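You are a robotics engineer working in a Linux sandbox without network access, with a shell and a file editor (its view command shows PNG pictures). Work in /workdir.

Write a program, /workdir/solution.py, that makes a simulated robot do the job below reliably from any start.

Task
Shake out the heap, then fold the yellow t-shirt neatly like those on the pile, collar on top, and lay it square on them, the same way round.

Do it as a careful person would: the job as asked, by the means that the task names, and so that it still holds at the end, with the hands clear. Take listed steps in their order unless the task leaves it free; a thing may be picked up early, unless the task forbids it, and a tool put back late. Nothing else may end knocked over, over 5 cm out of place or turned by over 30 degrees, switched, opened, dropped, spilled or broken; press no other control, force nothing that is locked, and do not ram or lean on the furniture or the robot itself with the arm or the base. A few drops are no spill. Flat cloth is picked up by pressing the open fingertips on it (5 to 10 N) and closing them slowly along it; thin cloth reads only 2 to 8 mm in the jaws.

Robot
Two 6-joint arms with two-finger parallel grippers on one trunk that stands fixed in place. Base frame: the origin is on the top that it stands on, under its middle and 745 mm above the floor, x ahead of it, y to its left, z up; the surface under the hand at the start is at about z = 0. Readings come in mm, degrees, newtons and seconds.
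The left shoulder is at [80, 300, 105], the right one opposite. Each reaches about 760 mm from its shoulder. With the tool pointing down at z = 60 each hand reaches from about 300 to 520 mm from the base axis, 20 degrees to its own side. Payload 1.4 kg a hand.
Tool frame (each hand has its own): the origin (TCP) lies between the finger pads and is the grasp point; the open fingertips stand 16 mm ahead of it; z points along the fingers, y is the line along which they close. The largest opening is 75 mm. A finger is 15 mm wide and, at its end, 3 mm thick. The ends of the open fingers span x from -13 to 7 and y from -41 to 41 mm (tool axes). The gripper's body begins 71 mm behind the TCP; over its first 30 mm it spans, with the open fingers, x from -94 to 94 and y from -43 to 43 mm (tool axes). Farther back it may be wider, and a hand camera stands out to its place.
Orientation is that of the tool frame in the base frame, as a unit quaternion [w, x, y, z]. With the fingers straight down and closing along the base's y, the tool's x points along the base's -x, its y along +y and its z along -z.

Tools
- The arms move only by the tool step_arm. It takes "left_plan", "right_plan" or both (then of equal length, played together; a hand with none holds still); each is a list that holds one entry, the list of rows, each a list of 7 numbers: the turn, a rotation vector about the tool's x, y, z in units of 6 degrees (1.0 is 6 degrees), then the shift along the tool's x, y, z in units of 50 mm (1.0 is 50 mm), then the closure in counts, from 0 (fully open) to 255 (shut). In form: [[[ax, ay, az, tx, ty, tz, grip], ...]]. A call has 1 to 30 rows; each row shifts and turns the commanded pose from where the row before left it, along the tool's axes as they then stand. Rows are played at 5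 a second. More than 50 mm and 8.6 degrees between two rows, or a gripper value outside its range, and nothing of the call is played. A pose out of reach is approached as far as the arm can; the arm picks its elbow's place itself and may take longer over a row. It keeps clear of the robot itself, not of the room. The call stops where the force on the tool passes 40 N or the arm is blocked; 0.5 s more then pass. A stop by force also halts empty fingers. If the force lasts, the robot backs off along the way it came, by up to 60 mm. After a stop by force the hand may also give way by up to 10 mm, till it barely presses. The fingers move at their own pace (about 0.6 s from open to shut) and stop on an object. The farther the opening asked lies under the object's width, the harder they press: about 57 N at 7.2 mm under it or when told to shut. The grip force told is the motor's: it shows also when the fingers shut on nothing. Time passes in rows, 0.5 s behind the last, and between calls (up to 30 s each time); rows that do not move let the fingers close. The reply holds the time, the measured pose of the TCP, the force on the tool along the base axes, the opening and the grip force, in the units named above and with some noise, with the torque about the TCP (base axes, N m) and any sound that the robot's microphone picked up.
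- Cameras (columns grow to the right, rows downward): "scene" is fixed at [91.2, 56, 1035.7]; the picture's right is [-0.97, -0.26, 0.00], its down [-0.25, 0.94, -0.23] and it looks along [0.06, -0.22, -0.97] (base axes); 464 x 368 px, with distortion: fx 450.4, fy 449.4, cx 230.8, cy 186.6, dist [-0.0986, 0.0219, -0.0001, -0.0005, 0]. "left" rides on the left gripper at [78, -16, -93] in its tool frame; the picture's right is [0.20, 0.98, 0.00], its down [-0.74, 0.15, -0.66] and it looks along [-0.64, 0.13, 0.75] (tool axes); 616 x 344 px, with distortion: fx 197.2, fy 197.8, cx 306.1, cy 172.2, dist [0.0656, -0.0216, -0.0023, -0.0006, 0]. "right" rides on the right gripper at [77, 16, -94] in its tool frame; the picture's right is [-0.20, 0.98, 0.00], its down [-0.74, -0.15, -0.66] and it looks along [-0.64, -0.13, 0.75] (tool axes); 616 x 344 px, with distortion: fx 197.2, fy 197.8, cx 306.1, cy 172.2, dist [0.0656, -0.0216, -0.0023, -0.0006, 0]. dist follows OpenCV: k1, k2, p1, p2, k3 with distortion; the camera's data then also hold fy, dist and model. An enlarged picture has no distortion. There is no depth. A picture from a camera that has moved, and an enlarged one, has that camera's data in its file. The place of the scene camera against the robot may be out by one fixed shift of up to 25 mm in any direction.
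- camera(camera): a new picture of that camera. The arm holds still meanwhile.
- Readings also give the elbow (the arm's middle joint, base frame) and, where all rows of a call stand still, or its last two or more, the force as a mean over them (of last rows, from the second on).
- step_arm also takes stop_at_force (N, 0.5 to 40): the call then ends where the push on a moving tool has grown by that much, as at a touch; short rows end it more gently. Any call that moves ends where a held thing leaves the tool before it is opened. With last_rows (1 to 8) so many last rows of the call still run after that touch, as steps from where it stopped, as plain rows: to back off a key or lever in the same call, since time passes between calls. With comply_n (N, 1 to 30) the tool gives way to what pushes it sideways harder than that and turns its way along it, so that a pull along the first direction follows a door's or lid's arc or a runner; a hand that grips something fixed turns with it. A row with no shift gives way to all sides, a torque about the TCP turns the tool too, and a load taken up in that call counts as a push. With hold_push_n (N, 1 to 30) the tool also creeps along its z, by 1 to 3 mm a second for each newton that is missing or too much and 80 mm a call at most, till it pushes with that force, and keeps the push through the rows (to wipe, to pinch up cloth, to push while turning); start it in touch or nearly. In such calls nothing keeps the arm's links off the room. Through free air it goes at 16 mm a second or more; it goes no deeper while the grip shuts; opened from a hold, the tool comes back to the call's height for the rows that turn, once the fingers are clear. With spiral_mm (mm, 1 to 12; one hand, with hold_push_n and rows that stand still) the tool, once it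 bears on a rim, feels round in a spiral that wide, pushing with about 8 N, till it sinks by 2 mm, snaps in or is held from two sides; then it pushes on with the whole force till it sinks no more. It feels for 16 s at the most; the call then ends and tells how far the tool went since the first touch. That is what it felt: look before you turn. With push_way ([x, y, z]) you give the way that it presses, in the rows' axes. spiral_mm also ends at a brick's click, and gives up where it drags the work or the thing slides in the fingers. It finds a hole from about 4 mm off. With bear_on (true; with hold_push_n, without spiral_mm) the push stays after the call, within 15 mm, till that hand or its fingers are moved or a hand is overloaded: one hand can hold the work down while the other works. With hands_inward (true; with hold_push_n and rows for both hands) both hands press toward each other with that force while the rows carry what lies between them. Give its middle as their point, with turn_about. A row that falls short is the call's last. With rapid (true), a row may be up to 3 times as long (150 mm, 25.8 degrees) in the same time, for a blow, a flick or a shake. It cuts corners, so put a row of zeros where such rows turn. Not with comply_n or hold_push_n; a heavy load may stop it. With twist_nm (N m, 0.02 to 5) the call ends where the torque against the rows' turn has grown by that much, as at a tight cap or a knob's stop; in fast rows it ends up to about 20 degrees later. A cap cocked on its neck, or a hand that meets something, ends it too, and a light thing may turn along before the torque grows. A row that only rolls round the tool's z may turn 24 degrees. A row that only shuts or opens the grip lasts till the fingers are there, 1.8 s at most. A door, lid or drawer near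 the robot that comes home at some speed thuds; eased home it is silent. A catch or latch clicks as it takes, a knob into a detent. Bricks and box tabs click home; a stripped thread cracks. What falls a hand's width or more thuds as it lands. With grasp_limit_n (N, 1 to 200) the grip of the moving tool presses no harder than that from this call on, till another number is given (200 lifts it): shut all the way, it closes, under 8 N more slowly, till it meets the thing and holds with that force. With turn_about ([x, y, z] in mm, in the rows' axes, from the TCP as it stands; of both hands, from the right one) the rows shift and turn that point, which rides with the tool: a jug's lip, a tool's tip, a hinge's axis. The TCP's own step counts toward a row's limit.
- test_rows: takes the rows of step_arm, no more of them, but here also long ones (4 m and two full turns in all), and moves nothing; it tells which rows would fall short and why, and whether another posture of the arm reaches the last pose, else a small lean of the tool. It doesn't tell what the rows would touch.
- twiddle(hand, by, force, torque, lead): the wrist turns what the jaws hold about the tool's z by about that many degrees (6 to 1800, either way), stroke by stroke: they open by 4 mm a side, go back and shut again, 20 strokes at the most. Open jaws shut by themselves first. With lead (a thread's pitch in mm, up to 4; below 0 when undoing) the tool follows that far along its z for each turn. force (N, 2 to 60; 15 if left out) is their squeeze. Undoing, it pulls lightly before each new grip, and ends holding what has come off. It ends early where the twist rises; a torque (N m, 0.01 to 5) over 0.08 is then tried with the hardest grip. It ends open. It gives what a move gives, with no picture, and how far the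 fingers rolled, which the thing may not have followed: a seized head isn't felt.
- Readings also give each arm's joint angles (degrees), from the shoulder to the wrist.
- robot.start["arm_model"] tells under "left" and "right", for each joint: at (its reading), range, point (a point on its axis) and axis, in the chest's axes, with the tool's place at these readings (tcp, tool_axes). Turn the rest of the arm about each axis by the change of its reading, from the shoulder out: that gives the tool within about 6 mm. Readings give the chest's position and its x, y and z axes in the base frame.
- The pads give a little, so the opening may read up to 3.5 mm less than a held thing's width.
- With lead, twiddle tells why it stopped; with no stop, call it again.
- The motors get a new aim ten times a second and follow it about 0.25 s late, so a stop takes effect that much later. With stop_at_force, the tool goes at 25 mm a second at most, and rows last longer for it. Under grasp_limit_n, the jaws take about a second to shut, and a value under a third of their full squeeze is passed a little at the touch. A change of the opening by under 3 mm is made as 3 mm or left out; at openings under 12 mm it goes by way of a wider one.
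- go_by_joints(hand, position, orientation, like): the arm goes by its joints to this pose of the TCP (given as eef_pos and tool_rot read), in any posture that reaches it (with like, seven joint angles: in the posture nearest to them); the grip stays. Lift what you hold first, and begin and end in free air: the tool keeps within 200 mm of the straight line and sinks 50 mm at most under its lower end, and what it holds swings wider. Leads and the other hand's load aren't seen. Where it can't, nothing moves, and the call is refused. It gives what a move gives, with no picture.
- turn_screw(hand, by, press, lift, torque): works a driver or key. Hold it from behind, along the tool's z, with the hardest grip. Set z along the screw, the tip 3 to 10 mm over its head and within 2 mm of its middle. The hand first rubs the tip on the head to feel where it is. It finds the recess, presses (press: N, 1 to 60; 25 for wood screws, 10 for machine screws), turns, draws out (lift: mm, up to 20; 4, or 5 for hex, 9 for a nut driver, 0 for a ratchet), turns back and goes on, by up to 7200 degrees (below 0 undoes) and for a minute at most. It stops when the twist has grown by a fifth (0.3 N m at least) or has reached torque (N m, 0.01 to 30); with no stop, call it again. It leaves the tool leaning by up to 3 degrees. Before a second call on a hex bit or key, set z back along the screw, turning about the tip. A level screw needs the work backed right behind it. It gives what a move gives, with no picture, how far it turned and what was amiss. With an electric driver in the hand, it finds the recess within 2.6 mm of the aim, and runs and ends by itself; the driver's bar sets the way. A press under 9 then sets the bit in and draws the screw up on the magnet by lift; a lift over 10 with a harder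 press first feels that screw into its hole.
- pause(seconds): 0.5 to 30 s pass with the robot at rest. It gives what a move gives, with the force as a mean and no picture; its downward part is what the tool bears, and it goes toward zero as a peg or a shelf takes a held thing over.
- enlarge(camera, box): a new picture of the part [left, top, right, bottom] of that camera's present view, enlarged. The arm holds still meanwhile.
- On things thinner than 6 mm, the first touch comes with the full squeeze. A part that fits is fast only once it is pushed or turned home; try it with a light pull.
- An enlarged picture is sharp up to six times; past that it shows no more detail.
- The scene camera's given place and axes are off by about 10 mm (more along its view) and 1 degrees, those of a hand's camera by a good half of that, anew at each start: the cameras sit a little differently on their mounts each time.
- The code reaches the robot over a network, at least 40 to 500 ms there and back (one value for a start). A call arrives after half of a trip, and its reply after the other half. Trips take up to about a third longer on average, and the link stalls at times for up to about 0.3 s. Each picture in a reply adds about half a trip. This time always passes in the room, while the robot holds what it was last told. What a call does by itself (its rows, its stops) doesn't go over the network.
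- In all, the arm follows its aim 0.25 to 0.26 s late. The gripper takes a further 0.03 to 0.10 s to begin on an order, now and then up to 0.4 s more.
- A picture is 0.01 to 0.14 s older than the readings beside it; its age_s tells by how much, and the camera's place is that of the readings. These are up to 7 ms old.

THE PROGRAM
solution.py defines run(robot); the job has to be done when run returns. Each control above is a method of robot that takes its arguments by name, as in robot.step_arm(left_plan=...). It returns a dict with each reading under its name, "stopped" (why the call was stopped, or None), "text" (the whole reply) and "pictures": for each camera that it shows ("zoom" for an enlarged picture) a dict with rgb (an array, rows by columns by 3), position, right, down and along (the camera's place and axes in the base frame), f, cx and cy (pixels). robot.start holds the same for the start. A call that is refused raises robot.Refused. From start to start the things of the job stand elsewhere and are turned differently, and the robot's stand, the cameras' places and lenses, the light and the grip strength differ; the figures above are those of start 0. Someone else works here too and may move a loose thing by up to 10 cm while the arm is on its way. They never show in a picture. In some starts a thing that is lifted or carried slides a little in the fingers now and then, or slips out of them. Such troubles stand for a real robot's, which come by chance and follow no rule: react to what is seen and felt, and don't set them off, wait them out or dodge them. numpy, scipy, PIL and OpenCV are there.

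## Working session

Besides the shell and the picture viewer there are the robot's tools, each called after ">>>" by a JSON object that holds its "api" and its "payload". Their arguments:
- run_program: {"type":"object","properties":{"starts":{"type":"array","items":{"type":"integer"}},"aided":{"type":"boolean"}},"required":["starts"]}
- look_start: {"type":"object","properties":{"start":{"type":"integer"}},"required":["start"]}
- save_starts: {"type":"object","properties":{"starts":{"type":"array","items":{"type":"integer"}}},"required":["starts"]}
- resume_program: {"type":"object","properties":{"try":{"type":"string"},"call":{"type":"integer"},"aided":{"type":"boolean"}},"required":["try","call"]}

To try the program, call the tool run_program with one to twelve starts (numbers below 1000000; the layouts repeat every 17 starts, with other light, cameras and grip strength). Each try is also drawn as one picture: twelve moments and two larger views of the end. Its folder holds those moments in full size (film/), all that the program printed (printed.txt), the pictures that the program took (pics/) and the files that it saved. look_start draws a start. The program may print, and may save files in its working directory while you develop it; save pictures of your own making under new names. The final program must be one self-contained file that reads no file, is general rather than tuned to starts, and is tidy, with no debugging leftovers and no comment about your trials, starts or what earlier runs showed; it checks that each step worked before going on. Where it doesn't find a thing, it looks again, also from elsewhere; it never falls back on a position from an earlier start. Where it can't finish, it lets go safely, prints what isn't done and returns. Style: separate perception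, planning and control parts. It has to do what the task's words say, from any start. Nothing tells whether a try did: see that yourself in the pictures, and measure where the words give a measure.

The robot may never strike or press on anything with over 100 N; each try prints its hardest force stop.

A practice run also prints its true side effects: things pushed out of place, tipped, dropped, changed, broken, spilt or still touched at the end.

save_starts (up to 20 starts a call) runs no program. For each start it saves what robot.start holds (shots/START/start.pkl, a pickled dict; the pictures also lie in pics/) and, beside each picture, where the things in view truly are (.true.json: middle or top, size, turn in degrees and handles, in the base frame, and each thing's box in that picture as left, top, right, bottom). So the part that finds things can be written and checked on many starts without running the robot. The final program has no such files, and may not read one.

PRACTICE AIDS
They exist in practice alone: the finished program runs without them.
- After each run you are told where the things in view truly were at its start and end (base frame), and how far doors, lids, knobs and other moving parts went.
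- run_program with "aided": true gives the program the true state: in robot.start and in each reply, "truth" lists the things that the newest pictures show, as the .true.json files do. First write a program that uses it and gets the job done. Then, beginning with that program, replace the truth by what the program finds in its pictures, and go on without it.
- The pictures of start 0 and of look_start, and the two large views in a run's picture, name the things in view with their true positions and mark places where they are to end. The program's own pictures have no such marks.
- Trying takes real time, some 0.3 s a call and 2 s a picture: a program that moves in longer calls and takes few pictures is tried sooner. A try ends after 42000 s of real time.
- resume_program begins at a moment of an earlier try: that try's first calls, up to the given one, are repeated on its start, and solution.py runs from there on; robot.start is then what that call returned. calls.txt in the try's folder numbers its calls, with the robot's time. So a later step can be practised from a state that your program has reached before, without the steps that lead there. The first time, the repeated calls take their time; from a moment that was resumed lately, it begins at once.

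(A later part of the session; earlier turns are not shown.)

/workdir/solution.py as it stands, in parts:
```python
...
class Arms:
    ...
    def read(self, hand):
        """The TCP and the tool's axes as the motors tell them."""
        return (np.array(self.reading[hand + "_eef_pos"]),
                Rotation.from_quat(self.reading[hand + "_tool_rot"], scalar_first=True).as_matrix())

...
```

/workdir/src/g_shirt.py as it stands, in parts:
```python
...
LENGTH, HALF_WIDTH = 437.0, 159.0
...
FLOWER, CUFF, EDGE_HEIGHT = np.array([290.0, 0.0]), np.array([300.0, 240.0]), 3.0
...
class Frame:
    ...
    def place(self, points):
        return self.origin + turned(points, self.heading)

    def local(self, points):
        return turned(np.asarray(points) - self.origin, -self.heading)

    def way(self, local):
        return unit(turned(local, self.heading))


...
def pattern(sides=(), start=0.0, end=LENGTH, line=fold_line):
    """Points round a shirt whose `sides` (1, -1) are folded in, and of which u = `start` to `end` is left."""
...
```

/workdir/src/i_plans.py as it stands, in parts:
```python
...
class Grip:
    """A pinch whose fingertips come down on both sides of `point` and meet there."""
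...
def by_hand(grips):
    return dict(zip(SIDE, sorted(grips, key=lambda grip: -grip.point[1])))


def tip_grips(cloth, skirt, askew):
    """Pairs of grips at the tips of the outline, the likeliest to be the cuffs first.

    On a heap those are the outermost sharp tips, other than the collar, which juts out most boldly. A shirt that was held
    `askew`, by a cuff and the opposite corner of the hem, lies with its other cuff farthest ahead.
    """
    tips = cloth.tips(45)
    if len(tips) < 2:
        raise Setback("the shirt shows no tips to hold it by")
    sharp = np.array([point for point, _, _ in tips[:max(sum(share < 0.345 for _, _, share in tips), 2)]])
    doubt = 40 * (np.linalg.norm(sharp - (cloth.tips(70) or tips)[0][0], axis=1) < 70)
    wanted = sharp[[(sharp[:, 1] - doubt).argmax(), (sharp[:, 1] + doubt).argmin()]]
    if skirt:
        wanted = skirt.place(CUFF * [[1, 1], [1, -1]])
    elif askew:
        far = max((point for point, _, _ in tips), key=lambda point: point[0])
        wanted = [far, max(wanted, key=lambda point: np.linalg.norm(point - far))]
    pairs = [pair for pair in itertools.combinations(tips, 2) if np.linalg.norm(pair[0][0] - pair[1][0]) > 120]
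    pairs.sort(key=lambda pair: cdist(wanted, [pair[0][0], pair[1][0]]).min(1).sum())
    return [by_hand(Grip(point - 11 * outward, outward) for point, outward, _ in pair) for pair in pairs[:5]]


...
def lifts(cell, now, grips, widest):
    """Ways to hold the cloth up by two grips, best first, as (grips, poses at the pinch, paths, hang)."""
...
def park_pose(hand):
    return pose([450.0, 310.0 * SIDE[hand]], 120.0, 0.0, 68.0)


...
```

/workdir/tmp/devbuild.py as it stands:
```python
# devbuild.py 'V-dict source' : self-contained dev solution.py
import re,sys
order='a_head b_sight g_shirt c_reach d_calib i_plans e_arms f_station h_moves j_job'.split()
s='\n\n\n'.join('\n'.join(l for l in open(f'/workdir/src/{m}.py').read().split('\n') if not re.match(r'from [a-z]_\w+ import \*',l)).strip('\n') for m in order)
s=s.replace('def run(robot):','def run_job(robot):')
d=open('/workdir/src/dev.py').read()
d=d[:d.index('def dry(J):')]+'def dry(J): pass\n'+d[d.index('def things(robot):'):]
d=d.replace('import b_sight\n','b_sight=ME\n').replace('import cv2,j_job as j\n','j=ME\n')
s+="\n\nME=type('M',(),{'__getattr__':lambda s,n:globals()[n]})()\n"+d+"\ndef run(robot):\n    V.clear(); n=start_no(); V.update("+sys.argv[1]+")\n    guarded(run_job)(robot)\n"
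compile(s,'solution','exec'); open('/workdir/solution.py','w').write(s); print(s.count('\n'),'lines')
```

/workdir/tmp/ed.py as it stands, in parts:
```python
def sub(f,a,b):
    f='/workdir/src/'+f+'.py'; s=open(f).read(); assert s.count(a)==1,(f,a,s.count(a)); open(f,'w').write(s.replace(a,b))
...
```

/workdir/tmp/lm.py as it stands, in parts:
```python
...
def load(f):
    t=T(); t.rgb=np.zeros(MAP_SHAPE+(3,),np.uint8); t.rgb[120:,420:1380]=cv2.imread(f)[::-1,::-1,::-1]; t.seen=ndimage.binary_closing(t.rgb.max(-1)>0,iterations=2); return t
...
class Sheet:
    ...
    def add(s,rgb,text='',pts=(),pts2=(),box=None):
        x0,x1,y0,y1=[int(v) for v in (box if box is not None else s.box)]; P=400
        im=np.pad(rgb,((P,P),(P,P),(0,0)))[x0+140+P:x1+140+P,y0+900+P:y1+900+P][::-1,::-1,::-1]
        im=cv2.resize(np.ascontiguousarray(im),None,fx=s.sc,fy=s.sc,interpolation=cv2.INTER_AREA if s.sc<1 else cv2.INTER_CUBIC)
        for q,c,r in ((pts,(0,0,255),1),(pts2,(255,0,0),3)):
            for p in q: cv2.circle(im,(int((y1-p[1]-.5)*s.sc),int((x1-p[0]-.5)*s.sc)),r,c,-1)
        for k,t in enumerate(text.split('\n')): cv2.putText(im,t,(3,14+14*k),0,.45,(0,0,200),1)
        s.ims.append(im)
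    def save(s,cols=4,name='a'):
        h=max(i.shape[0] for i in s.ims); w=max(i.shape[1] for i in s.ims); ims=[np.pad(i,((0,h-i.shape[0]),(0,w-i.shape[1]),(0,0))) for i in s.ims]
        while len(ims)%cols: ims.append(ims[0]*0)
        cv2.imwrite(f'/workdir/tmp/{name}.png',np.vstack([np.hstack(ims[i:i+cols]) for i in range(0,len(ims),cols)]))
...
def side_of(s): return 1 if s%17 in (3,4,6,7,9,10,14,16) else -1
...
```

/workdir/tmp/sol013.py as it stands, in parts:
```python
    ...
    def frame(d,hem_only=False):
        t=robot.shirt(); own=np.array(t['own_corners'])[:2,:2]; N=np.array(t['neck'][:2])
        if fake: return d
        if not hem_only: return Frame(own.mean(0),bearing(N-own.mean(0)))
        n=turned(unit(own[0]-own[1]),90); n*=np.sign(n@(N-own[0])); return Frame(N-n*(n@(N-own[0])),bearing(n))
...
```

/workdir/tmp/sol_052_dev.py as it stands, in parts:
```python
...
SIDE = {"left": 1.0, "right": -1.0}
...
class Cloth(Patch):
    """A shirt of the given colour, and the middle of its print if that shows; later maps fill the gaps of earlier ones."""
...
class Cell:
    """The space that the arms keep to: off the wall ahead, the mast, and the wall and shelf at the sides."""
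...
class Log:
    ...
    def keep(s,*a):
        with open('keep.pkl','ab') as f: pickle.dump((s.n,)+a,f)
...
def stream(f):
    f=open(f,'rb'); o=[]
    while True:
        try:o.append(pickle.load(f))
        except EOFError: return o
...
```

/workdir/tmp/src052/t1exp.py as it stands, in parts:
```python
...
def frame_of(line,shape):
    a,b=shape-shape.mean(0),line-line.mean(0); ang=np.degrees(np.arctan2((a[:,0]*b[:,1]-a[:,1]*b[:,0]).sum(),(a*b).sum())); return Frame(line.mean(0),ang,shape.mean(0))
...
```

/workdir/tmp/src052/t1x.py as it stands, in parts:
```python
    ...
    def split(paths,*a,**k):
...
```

View /workdir/tmp/a.png

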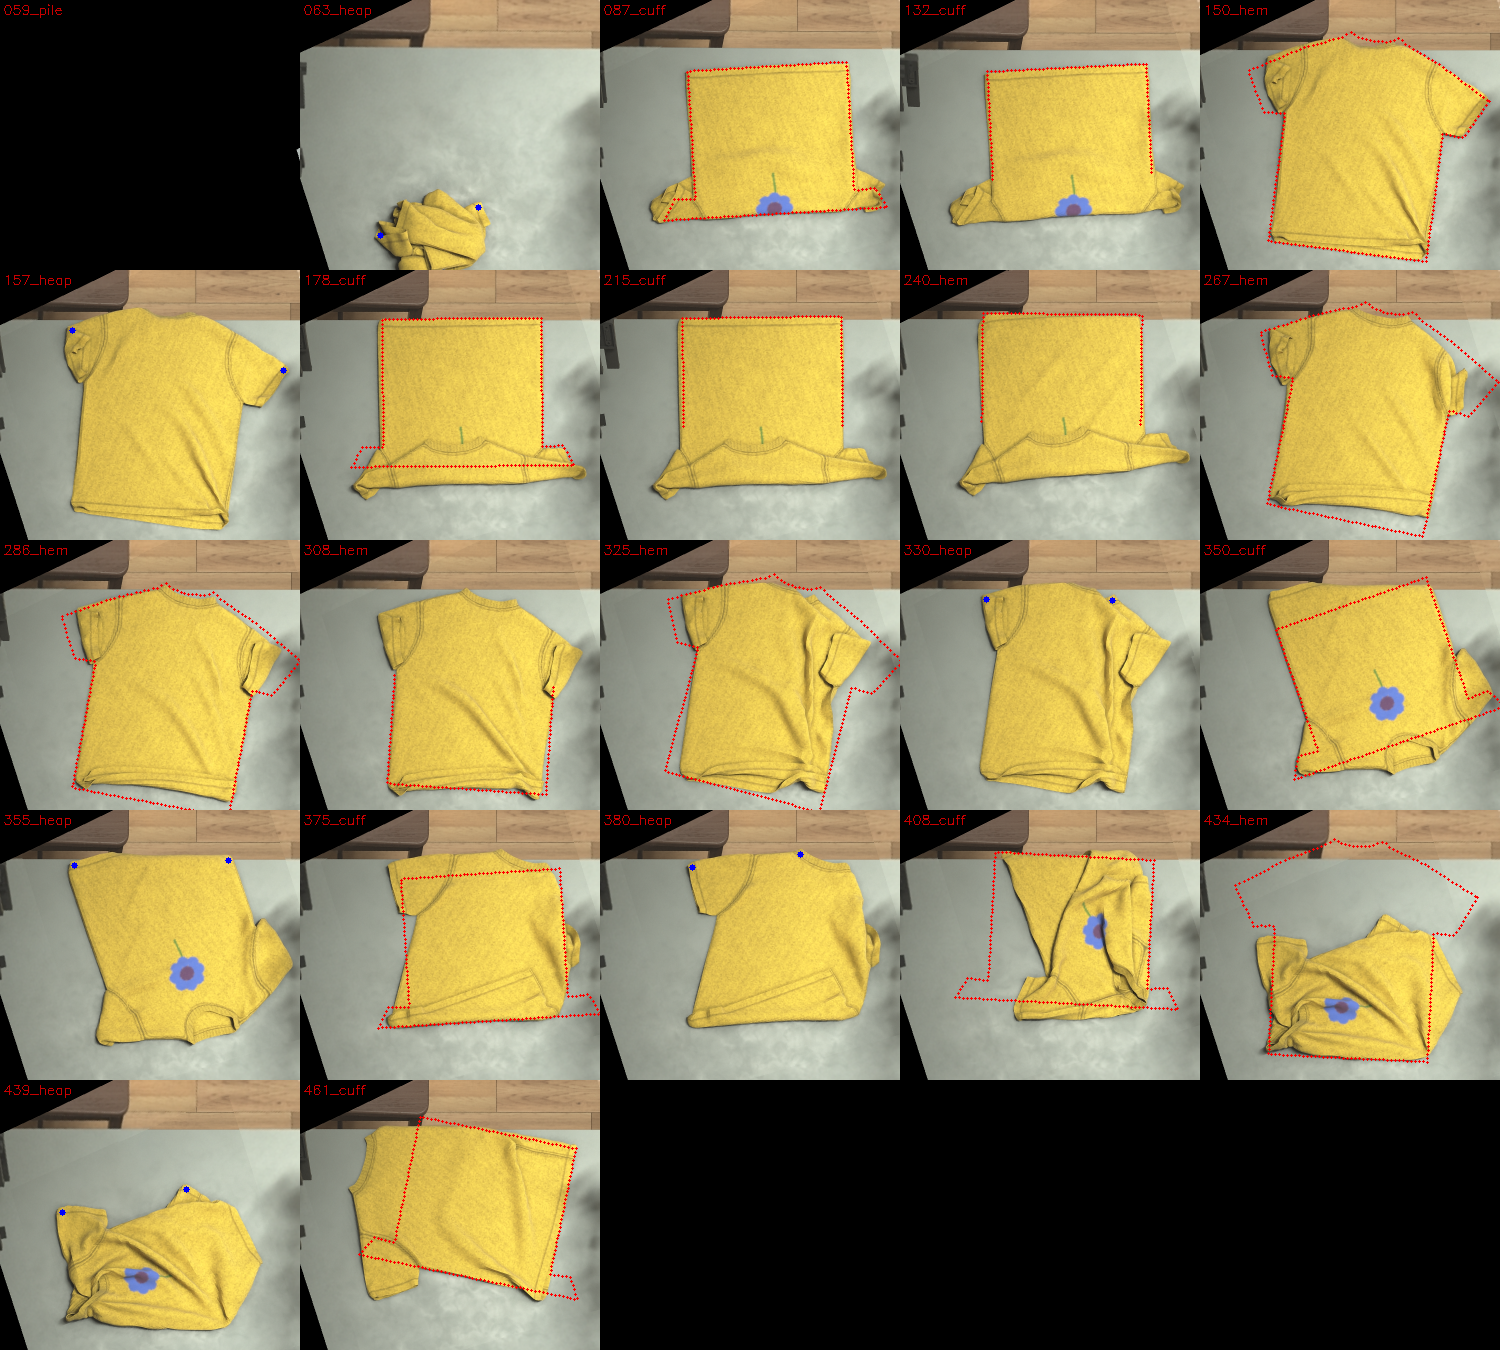

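```bash
cd /workdir/tmp; cat ../src/b_sight.py; cat b3l.py | head -30
```

```text
from a_head import *
# =============================================================================
# Perception: cameras and the map of the table
# =============================================================================


class View:
    """A picture with its camera, whose place is corrected by a turn and a shift."""

    def __init__(self, picture, turn=np.eye(3), shift=np.zeros(3)):
        self.rgb = np.ascontiguousarray(picture["rgb"])
        self.position = turn @ picture["position"] + shift
        self.axes = np.array([picture["right"], picture["down"], picture["along"]]) @ turn.T
        self.focal = np.array([picture["f"], picture.get("fy", picture["f"])])
        self.centre = np.array([picture["cx"], picture["cy"]])
        self.dist = np.array(picture.get("dist", np.zeros(5)), float)
        self.size = np.array(self.rgb.shape[1::-1])
        self.fingertips = None

    def pixels(self, points):
        """Where points show in the picture; those that the camera cannot see lie far outside it."""
        x, y, z = np.moveaxis((np.asarray(points) - self.position) @ self.axes.T, -1, 0)
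        x, y = x / np.maximum(z, 1.0), y / np.maximum(z, 1.0)
        k1, k2, p1, p2, k3 = self.dist
        r2 = x * x + y * y
        scale = 1 + r2 * (k1 + r2 * (k2 + r2 * k3))
        bent = np.stack([x * scale + 2 * p1 * x * y + p2 * (r2 + 2 * x * x),
                         y * scale + 2 * p2 * x * y + p1 * (r2 + 2 * y * y)], -1)
        return np.where(((r2 < 3.2) & (z > 1))[..., None], bent * self.focal + self.centre, -1000.0)

    def clear(self, pixels, margin=0.0):
        """Which pixels lie within the picture, and not on the fingers of the hand that took it."""
        within = ((pixels >= margin) & (pixels <= self.size - 1 - margin)).all(-1)
        if self.fingertips is None:
            return within
        aside, below = np.moveaxis(pixels[..., None, :] - self.fingertips, -1, 0)
        return within & ~((below > -8).any(-1) & (aside * [-1, 1] < 10 + 1.1 * np.maximum(below, 0)).all(-1))

    def shows(self, points, margin=0.0):
        return self.clear(self.pixels(points), margin)

    def rays(self, pixels):
        flat = (np.asarray(pixels, float).reshape(-1, 1, 2) - self.centre) / self.focal
        flat = cv2.undistortPoints(flat, np.eye(3), self.dist).reshape(-1, 2)
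        return flat @ self.axes[:2] + self.axes[2]

    def sample(self, points):
        return cv2.remap(self.rgb, self.pixels(points).astype(np.float32), None, cv2.INTER_LINEAR, borderMode=cv2.BORDER_REPLICATE)


def hue_mask(rgb, hues, saturation, value=45):
    h, s, v = np.moveaxis(cv2.cvtColor(rgb.astype(np.float32), cv2.COLOR_RGB2HSV), -1, 0)
    return ((h - hues[0]) % 360 < (hues[1] - hues[0]) % 360) & (s > saturation) & (v > value)


def yellow(rgb):
    """The yellow cloth; the hue that parts it from wood follows the picture's colour cast, and glare washes it out."""
    plain = rgb[hue_mask(rgb, (38, 72), 0.47) & (rgb.max(-1) < 252)]
    hue = np.median(cv2.cvtColor(plain[None].astype(np.float32), cv2.COLOR_RGB2HSV)[0, :, 0]) if len(plain) else 47.0
    cloth = hue_mask(rgb, (hue - 7, 80), 0.27)
    saturation = np.median(1 - rgb[cloth].min(-1) / rgb[cloth].max(-1)) if cloth.any() else 1.0
    return cloth | hue_mask(rgb, (max(hue, 50) + 3, 80), saturation - 0.31, 245)


def pink(rgb):
    red, green, blue = np.moveaxis(rgb / np.maximum(rgb.max(-1, keepdims=True), 1).astype(np.float32), -1, 0)
    least = np.interp(rgb.max(-1), [60, 110, 244, 253], [0.6, 0.2, 0.085, 0.025])
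    return (red + blue - 2 * green > least) & (blue > green - 0.02)


MAP_ORIGIN, MAP_SHAPE = np.array([-140.0, -900.0]), (840, 1800)


def at_height(points, z):
    return np.insert(np.asarray(points, float), 2, z, axis=-1)


def lookup(image, points):
    """The values of a map of the table at these points."""
    cells = np.clip(np.round(np.asarray(points)[..., :2] - MAP_ORIGIN), 0, np.subtract(MAP_SHAPE, 1)).astype(int)
    return image[cells[..., 0], cells[..., 1]]


def disk(radius):
    return cv2.getStructuringElement(cv2.MORPH_ELLIPSE, (2 * radius + 1, 2 * radius + 1))


def largest_patch(mask):
    labels, count = ndimage.label(mask)
    return labels == np.bincount(labels.ravel())[1:].argmax() + 1 if count else np.zeros(mask.shape, bool)


def depth_within(mask):
    return cv2.distanceTransform(mask.astype(np.uint8), cv2.DIST_L2, 5)


def without_specks(mask):
    return cv2.morphologyEx(mask.astype(np.uint8), cv2.MORPH_OPEN, disk(2)) > 0


class TableMap:
    """The level z from above, one cell a mm, put together from one camera's views; later views cover earlier ones."""

    def __init__(self, views, z=4.0):
        points = at_height(np.moveaxis(np.indices(MAP_SHAPE), 0, -1) + MAP_ORIGIN, z)
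        self.z, self.rgb, self.seen = z, np.zeros(MAP_SHAPE + (3,), np.uint8), np.zeros(MAP_SHAPE, bool)
        for view in views:
            rows, columns = np.nonzero(view.shows(points[::12, ::12], -12))
            if len(rows):
                part = np.s_[12 * rows.min():12 * rows.max() + 12, 12 * columns.min():12 * columns.max() + 12]
                shown = view.shows(points[part], 1)
                self.rgb[part][shown], self.seen[part][shown] = view.sample(points[part])[shown], True

    def masks(self, colour):
        """What is seen, what is cloth of that colour, and what is blue like the flower printed on it."""
        smooth = cv2.GaussianBlur(self.rgb, (0, 0), 1.0)
        fabric = without_specks(colour(smooth))
        petals = without_specks(hue_mask(smooth, (205, 265), 0.33, 60)) & (depth_within(~fabric) < 45)
        return np.array([self.seen, fabric | petals, without_specks(hue_mask(smooth, (200, 262), 0.2, 60))])


class Patch:
    """The largest patch of a mask on the map: its outline, and how far inside it each cell lies."""

    def __init__(self, mask, seen, name):
        mask = largest_patch(cv2.morphologyEx((mask & seen).astype(np.uint8), cv2.MORPH_CLOSE, disk(2)))
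        if mask.sum() < 1500:
            raise Setback(f"the {name} is not in view")
        contour = max(cv2.findContours(mask.astype(np.uint8), cv2.RETR_EXTERNAL, cv2.CHAIN_APPROX_NONE)[0], key=len)
        self.mask = cv2.fillPoly(np.zeros(MAP_SHAPE, np.uint8), [contour], 1) > 0
        self.seen = depth_within(seen) > 4
        self.outline = contour[:, 0, ::-1] + MAP_ORIGIN
        self.area = float(self.mask.sum())
        self.centre = np.argwhere(self.mask).mean(0) + MAP_ORIGIN
        self.inside = depth_within(self.mask) - depth_within(~self.mask)

    def tips(self, radius):
        """Corners of the outline as (point, outward direction, share of their surroundings that is covered)."""
        around = np.argwhere(disk(radius))[::3] - radius
        covered = lookup(self.mask, self.outline[:, None] + around)
        share = ndimage.gaussian_filter1d(covered.mean(1), 2, mode="wrap")
        hidden = ndimage.maximum_filter1d(~lookup(self.seen, self.outline), radius, mode="wrap")
        sharpest = np.flatnonzero((share == ndimage.minimum_filter1d(share, 45, mode="wrap")) & (share < 0.44) & ~hidden)
        return [(self.outline[k], -unit(around[covered[k]].mean(0)), share[k]) for k in sorted(sharpest, key=share.item)]

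    def edge(self, point, outward, breadth=6.0, reach=60.0):
        """Where the outline lies farthest out near a point; the point itself if that is out of view."""
        along, across = turned(self.outline - point, -bearing(outward)).T
        near = np.flatnonzero((abs(along) < reach) & (abs(across) < breadth))
        if not len(near):
            return point
        found = self.outline[near[along[near] > along[near].max() - 3]].mean(0)
        return found if lookup(self.seen, found) else point


class Cloth(Patch):
    """A shirt of the given colour, and the middle of its print if that shows; later maps fill the gaps of earlier ones."""

    def __init__(self, maps, colour=yellow):
        masks = maps[0].masks(colour)
        self.z, self.rgb = maps[0].z, maps[0].rgb.copy()
        for more in maps[1:]:
            gaps = (depth_within(masks[0]) < 4) & more.seen
            self.rgb[gaps] = more.rgb[gaps]
            masks = np.where(gaps, more.masks(colour), masks)
        seen, fabric, blue = masks
        super().__init__(fabric, seen, colour.__name__ + " shirt")
        petals = np.argwhere(largest_patch(blue & self.mask))
        self.flower = petals.mean(0) + MAP_ORIGIN if len(petals) > 1500 else None

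    def has_left(self, view):
        """Whether a newer view shows the yellow shirt reaching well beyond this outline."""
        table = TableMap([view], self.z)
        fabric, brightness = table.masks(yellow)[1], table.rgb.max(-1)
        fabric &= brightness > 0.5 * np.median(brightness[fabric | (self.inside > 15)])
        shirt = ndimage.binary_propagation(self.inside > 15, mask=fabric)
        return (shirt & (self.inside < -12) & self.seen).sum() > 1500
# b3.py RUNS : crease measure of hem lays
from lm import *
from t1exp import frame_of
def crease(rgb,frame):
    points = frame.place(np.stack(np.meshgrid(range(10, 200), range(-145, 146)), -1)) - MAP_ORIGIN
    shade = np.log(ndimage.map_coordinates(rgb[..., 1], np.moveaxis(points, -1, 0), float, order=1) + 1)
    return (cv2.GaussianBlur(shade, (0, 0), 2.0) - cv2.GaussianBlur(shade, (0, 0), 8.0))[10:-10, 35:-10].std()
R=[]
for run in sys.argv[1].split(','):
  for d in sorted(glob.glob(f'/workdir/runs/{run}_start*')):
    s=int(d.split('start')[-1])
    if side_of(s)<0: continue
    for f,_,lines,truth in [m for m in stream(d+'/maps.pkl') if m[0][8:-4]=='hem' and len(m[2][1])==len(pattern())][:1]:
        F=frame_of(lines[1],pattern()); rgb=load(d+'/'+f).rgb; R.append((crease(rgb,F),run,s,rgb))
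R.sort(key=lambda r:-r[0]); print([(round(float(r[0]),3),r[1],r[2]) for r in R])
S=Sheet(.62,(100,600,-280,280))
for c,run,s,rgb in R[:10]: S.add(rgb,f'{run} {s} {c:.3f}')
S.save(5)
```

```bash
cd /workdir/tmp; cat b5.py; cat lm.py; cat dry0.txt dry3.txt | tail
```

```text
# b5.py RUNS side twist: replan T1 for recorded states
from lm import *
import i_plans
from i_plans import *
from t1exp import frame_of
g=int(sys.argv[2]); only=sys.argv[4].split(',') if len(sys.argv)>4 else None
for run in sys.argv[1].split(','):
  for d in sorted(glob.glob(f'/workdir/runs/{run}_start*')):
    s=int(d.split('start')[-1])
    if side_of(s)!=g or only and str(s) not in only: continue
    M=stream(d+'/maps.pkl'); last=lambda n:[m for m in M if m[0][8:-4]==n][-1]
    try: h=last('half')
    except IndexError: continue
    cloth,frame,pile=Cloth([load(d+'/'+h[0])]),frame_of(h[2][1],FOLDED),frame_of(last('pile')[2][1],PILED)
    cell=Cell(); cell.open_side=g; cell.pile=pile; cell.offsets=[k for k in stream(d+'/keep.pkl') if k[1]=='state'][-1][2]
    hh='left' if g>0 else 'right'; now={hh:pose([300,480*g],170,40*g,20),OTHER[hh]:park_pose(OTHER[hh])}
    for tw in eval(sys.argv[3]):
        i_plans.PACKET_TWIST=tw; o='NONE'
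        for hold in HOLDS:
            moves=stacking(cloth,frame,-1.0,pile,hold); w=next(carries(cell,now,moves,45.),None)
            if w:
                A,B=w[1],{h:p[-1] for h,p in w[2].items()}; turn=moves[0][1][-1,3]
                o=f'{hold} cost {cell.last_cost:.1f} '+' '.join(f"{h[0]}: tilt {direction(B[h][3])@B[h][4:]-direction(A[h][3])@A[h][4:]:.0f} twist {wrap(B[h][3]-A[h][3]-turn):.0f} cant {direction(B[h][3]+90)@B[h][4:]:.0f}" for h in SIDE); break
        print(s,round(frame.heading),round(pile.heading%360),tw,o,flush=True)
import sys,glob,time; sys.path.insert(0,'/workdir/src')
from g_shirt import *
from dev import stream
class T(TableMap):
    z=4.0
    def __init__(s): pass
def load(f):
    t=T(); t.rgb=np.zeros(MAP_SHAPE+(3,),np.uint8); t.rgb[120:,420:1380]=cv2.imread(f)[::-1,::-1,::-1]; t.seen=ndimage.binary_closing(t.rgb.max(-1)>0,iterations=2); return t
def each(pat,names=None):
    for d in sorted(glob.glob('/workdir/runs/'+pat),key=lambda r:(r.split('_')[0],int(r.split('start')[-1].split('_')[0]))):
        try: M=stream(d+'/maps.pkl')
        except FileNotFoundError: continue
        for f,marks,lines,truth in M:
            if names and f[8:-4] not in names: continue
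            y=[t for t in truth or [] if 'yellow' in t['name']]
            yield d.split('/')[-1]+' '+f[4:-4],load(d+'/'+f),y[0] if y else None
class Sheet:
    def __init__(s,sc=.5,box=(60,640,-380,380)): s.ims=[]; s.sc=sc; s.box=box
    def add(s,rgb,text='',pts=(),pts2=(),box=None):
        x0,x1,y0,y1=[int(v) for v in (box if box is not None else s.box)]; P=400
        im=np.pad(rgb,((P,P),(P,P),(0,0)))[x0+140+P:x1+140+P,y0+900+P:y1+900+P][::-1,::-1,::-1]
        im=cv2.resize(np.ascontiguousarray(im),None,fx=s.sc,fy=s.sc,interpolation=cv2.INTER_AREA if s.sc<1 else cv2.INTER_CUBIC)
        for q,c,r in ((pts,(0,0,255),1),(pts2,(255,0,0),3)):
            for p in q: cv2.circle(im,(int((y1-p[1]-.5)*s.sc),int((x1-p[0]-.5)*s.sc)),r,c,-1)
        for k,t in enumerate(text.split('\n')): cv2.putText(im,t,(3,14+14*k),0,.45,(0,0,200),1)
        s.ims.append(im)
    def save(s,cols=4,name='a'):
        h=max(i.shape[0] for i in s.ims); w=max(i.shape[1] for i in s.ims); ims=[np.pad(i,((0,h-i.shape[0]),(0,w-i.shape[1]),(0,0))) for i in s.ims]
        while len(ims)%cols: ims.append(ims[0]*0)
        cv2.imwrite(f'/workdir/tmp/{name}.png',np.vstack([np.hstack(ims[i:i+cols]) for i in range(0,len(ims),cols)]))
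import json,pickle
def picture(f):
    p={k:(np.array(v) if isinstance(v,list) else v) for k,v in json.load(open(f[:-4]+'.json')).items()}; p['rgb']=cv2.imread(f)[...,::-1]; return p
def side_of(s): return 1 if s%17 in (3,4,6,7,9,10,14,16) else -1
def synth(points,F,flower=False):
    t=T(); t.rgb=np.full(MAP_SHAPE+(3,),150,np.uint8); t.seen=np.ones(MAP_SHAPE,bool)
    cv2.fillPoly(t.rgb,[(F.place(points)-MAP_ORIGIN)[:,::-1].round().astype(np.int32)],(240,200,50))
    if flower: cv2.circle(t.rgb,tuple(int(v) for v in (F.place(FLOWER)-MAP_ORIGIN)[::-1]),35,(90,110,230),-1)
    return Cloth([t])
np.set_printoptions(precision=1,suppress=True,linewidth=200)
def explain(C,now,paths,every=2):
    from c_reach import joint_angles,tool_axes,linkage,BALL_RADII,JOINT_LIMITS
    n=len(next(iter(paths.values())))
    for k in range(0,n,every):
        o=''; B={}; bad=False
        for h in SIDE:
            p=paths[h][k] if h in paths else now[h]; a,room=joint_angles(h,p[:3],tool_axes(p)); B[h]=linkage(h,a)[2]; d=np.degrees(a); m=np.minimum(d-JOINT_LIMITS[0],JOINT_LIMITS[1]-d)
            cl=C.clearance(h,B[h]); bad|=min(m.min(),room,cl)<0
            o+=f" {p.round().astype(int).tolist()} j{m.argmin()+1}:{m.min():.0f} rm{room:.0f} cl{cl:.0f} |"
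        G=np.linalg.norm(B['left'][:,None]-B['right'],axis=-1)-BALL_RADII[:,None]-BALL_RADII
        if bad or G.min()<23 or k==0 or k>=n-every: print(k,o,round(G.min()),[int(v) for v in np.unravel_index(G.argmin(),G.shape)])
3 sim 372.0 cpu 44.3 The shirt lies folded on the pile. []
```

```bash
cd /workdir/runs; for d in 03[78]_* 04[0246]_* 044_* 045_*; do [ -f $d/log.txt ] || continue; s=$(grep -E "^# (located (cuff|hem|flank|over)|Missed|Slipped)" $d/log.txt | awk '{ if ($2=="located") {n=NF; printf "%s(%s,%s) ", $3, int($(n-2)), $(n-1)} else printf "%s ", $2 }' | cut -c1-330); n=$(echo $s | wc -w); [ $n -gt 5 ] && echo "$d: $s"; done | sort -u; cat ../tmp/dry0.txt
```

```text
037_start153: cuff(177,0.75) cuff(177,0.99) hem(0,0.87) hem(-1,0.88) cuff(-156,0.32) Missed hem(-159,0.69) Missed hem(-159,0.67) Missed hem(-159,0.67) 
037_start156: cuff(-175,0.66) cuff(-173,0.95) hem(6,0.92) hem(6,0.92) cuff(-156,0.31) cuff(-169,0.49) hem(4,0.78) Missed Missed 
037_start157: cuff(167,0.37) cuff(70,0.68) hem(-2,0.3) cuff(177,0.91) cuff(177,1.0) hem(5,0.84) flank(-79,0.83) cuff(178,0.42) cuff(-174,0.49) hem(4,0.68) flank(-85,0.68) cuff(170,0.41) cuff(176,0.58) cuff(166,0.42) cuff(155,0.45) cuff(-175,0.46) hem(2,0.77) flank(-86,0.64) cuff(176,0.62) hem(4,0.52) hem(15,0.34) cuff(-179,0.45) cuff(176,0.69
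037_start158: cuff(-174,0.81) cuff(-174,0.96) hem(-4,0.93) hem(-4,0.93) Missed cuff(177,0.46) hem(-1,0.31) cuff(172,0.39) cuff(173,0.72) hem(2,0.59) hem(-3,0.8) Missed 
037_start160: cuff(-174,0.79) cuff(-171,0.97) hem(6,0.88) hem(7,0.88) cuff(-158,0.5) cuff(172,0.46) cuff(173,0.85) hem(10,0.81) cuff(-177,0.42) cuff(-178,0.47) cuff(176,0.69) Missed hem(172,0.97) Slipped 
037_start162: cuff(-170,0.69) cuff(-172,0.95) hem(0,0.74) hem(0,0.75) cuff(179,0.46) cuff(167,0.5) cuff(-166,0.37) cuff(175,0.68) hem(15,0.23) cuff(-175,0.7) hem(-2,0.86) flank(-96,0.73) cuff(-170,0.38) cuff(179,0.54) cuff(177,0.67) hem(12,0.84) hem(10,0.88) flank(-81,0.55) cuff(153,0.35) cuff(-167,0.38) hem(4,0.74) flank(-91,0.51) cuff(-179,
037_start163: cuff(-176,0.65) cuff(-177,0.97) hem(5,0.91) hem(6,0.9) Missed cuff(177,0.36) cuff(-164,0.48) cuff(177,0.51) hem(3,0.79) cuff(-178,0.42) cuff(-178,0.49) cuff(177,0.68) Missed hem(172,0.98) Missed hem(177,0.99) Missed hem(-178,0.83) hem(6,0.35) hem(1,0.77) 
037_start165: cuff(179,0.8) cuff(179,0.99) hem(-2,0.81) hem(-2,0.82) cuff(176,0.36) cuff(-177,0.48) cuff(-176,0.4) cuff(-178,0.41) cuff(178,0.38) cuff(-176,0.41) cuff(-179,0.41) cuff(-176,0.27) cuff(-179,0.29) cuff(-177,0.41) cuff(-176,0.41) cuff(173,0.38) cuff(176,0.86) hem(0,0.75) flank(81,0.49) cuff(178,0.37) cuff(-175,0.67) 
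037_start167: cuff(-175,0.72) cuff(-176,0.97) cuff(-178,0.86) cuff(-176,0.99) cuff(-172,0.78) cuff(-178,0.69) hem(-4,0.76) cuff(178,0.42) cuff(-177,0.44) cuff(175,0.68) Missed hem(168,0.95) hem(4,0.7) 
037_start169: cuff(-178,0.75) cuff(-174,0.96) cuff(-176,0.79) cuff(-175,0.97) Slipped cuff(177,0.68) hem(6,0.82) cuff(-176,0.63) cuff(179,0.46) hem(-1,0.77) flank(-89,0.6) cuff(-179,0.54) hem(1,0.72) flank(-76,0.97) hem(4,0.75) Missed cuff(-176,0.36) cuff(-174,0.4) cuff(167,0.36) cuff(171,0.58) hem(-19,0.43) hem(-6,0.6) cuff(-179,0.39) cuff(1
038_start180: cuff(-176,0.59) cuff(-174,0.94) hem(1,0.88) hem(1,0.9) Missed Missed Missed 
038_start184: cuff(-173,0.69) cuff(-173,0.94) hem(-4,0.97) hem(-4,0.97) Missed Missed 
038_start186: cuff(-178,0.79) cuff(-176,0.96) hem(5,0.97) hem(6,0.97) Missed Missed Missed Missed 
042_start216: cuff(178,0.62) cuff(178,0.98) hem(-6,0.91) hem(-6,0.9) Missed Missed Missed 
045_start240: cuff(-177,0.86) cuff(-178,0.99) hem(-4,0.98) hem(-4,0.97) Missed Missed 
046_start246: cuff(-176,0.81) cuff(-178,0.97) hem(-5,0.79) cuff(-171,0.86) cuff(-169,0.95) hem(-3,0.94) 
046_start247: cuff(-176,0.75) cuff(-178,0.93) hem(5,0.87) cuff(179,0.66) cuff(175,1.0) Missed hem(172,1.0) hem(2,0.89) 
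0 sim 426.8 cpu 63.4 The shirt lies folded on the pile. []
```

```bash
cd /workdir/tmp; cat > e63.py <<'EOF'
from ed import *
sub('i_plans','''def tip_grips(cloth, skirt, askew):''','''def sleeve_grips(cloth, frame):
    """A pair of grips, if the shirt is that wide, level with the print: held any higher, its hem would land off the table."""
    u, v = frame.local(cloth.outline).T
    reach = {side: (side * v[abs(u - FLOWER[0]) < 4]).max(initial=0) for side in (1, -1)}
    if min(reach.values()) < HALF_WIDTH - 15:
        return []
    return [by_hand(Grip(frame.place([FLOWER[0], side * (far - 11)]), frame.way([0, side])) for side, far in reach.items())]


def tip_grips(cloth, skirt, askew):''')
sub('i_plans','''    return [by_hand(Grip(point - 11 * outward, outward) for point, outward, _ in pair) for pair in pairs[:5]]''',
'''    grips = [by_hand(Grip(point - 11 * outward, outward) for point, outward, _ in pair) for pair in pairs[:5]]
    return sleeve_grips(cloth, skirt) + grips if skirt else grips''')
EOF
python e63.py; cat > b8.py <<'EOF'
from lm import *
from i_plans import *
from t1exp import frame_of
S=Sheet(.42,(100,640,-320,320))
for run in sys.argv[1].split(','):
  for d in sorted(glob.glob(f'/workdir/runs/{run}_start*')):
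    s=int(d.split('start')[-1]); g=side_of(s)
    f,_,lines,_=[m for m in stream(d+'/maps.pkl') if m[0][8:-4]=='hem' and len(m[2][1])==len(pattern())][0]
    F=frame_of(lines[1],pattern()); cloth=Cloth([load(d+'/'+f)])
    cell=Cell(); cell.open_side=g; cell.offsets=[k for k in stream(d+'/keep.pkl') if k[1]=='state'][-1][2]
    now={h:park_pose(h) for h in SIDE}; G=sleeve_grips(cloth,F)
    w=G and next(lifts(cell,now,G[0],490),None)
    print(s,bool(G),bool(w),[F.local(q.point) for q in G[0].values()] if G else '',flush=True)
    S.add(cloth.rgb,str(s),(),[q.point for q in G[0].values()] if G else ())
S.save(6)
EOF
time python b8.py 052
```

```text
256 True True [array([290. , 185.9]), array([ 290. , -202.6])]
257 True True [array([290. , 217.2]), array([ 290. , -210.8])]
259 True True [array([290. , 210.8]), array([ 290. , -212.4])]
260 True True [array([290. , 186.6]), array([ 290. , -206.8])]
261 True True [array([290. , 208.2]), array([ 290. , -206.2])]
262 True True [array([290. , 206.5]), array([ 290. , -199.1])]
263 True True [array([290. , 206.3]), array([ 290. , -206.8])]
264 True True [array([290. , 163.3]), array([ 290. , -202.5])]
265 True True [array([290. , 210.8]), array([ 290. , -197.8])]
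266 True True [array([290. , 182.5]), array([ 290. , -206.2])]
267 True True [array([290. , 188.7]), array([ 290. , -209.9])]
269 True True [array([290. , 199.8]), array([ 290. , -189.7])]
real	0m5.790s
user	0m5.667s
sys	0m0.368s
```

View /workdir/tmp/a.png

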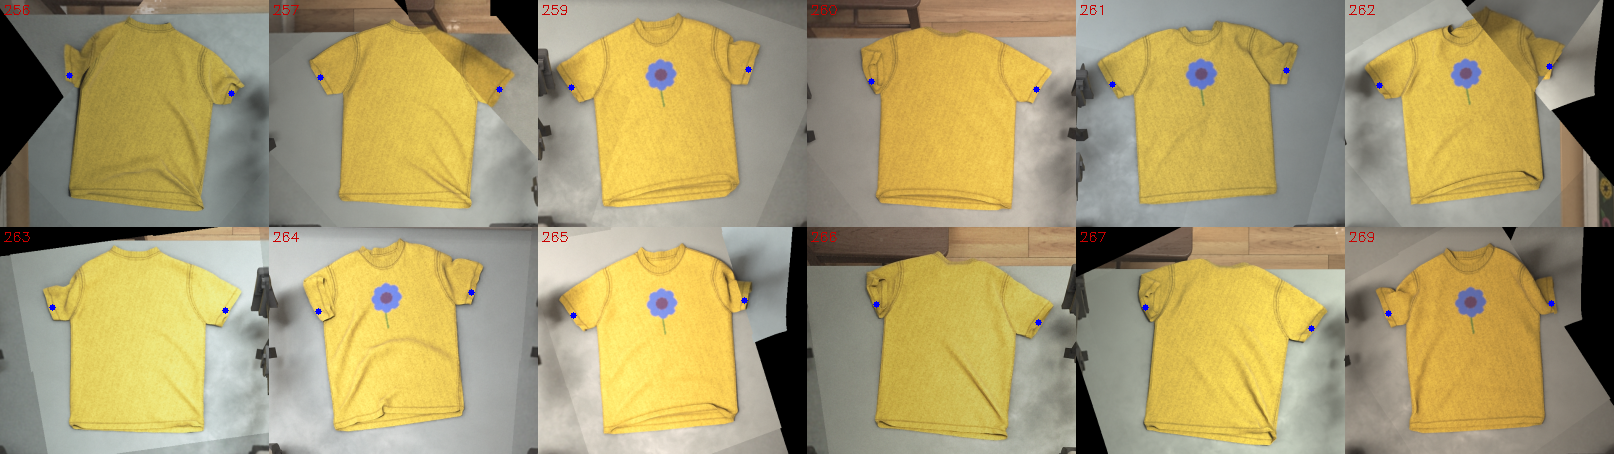

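```bash
cd /workdir/tmp; python devbuild.py 'once=1'; python -c "import ast;ast.parse(open('/workdir/solution.py').read())"; python -m pyflakes /workdir/solution.py 2>/dev/null | head; rm -rf src053; cp -r ../src src053; cp ../solution.py sol_053_dev.py
```

```text
2585 lines
```

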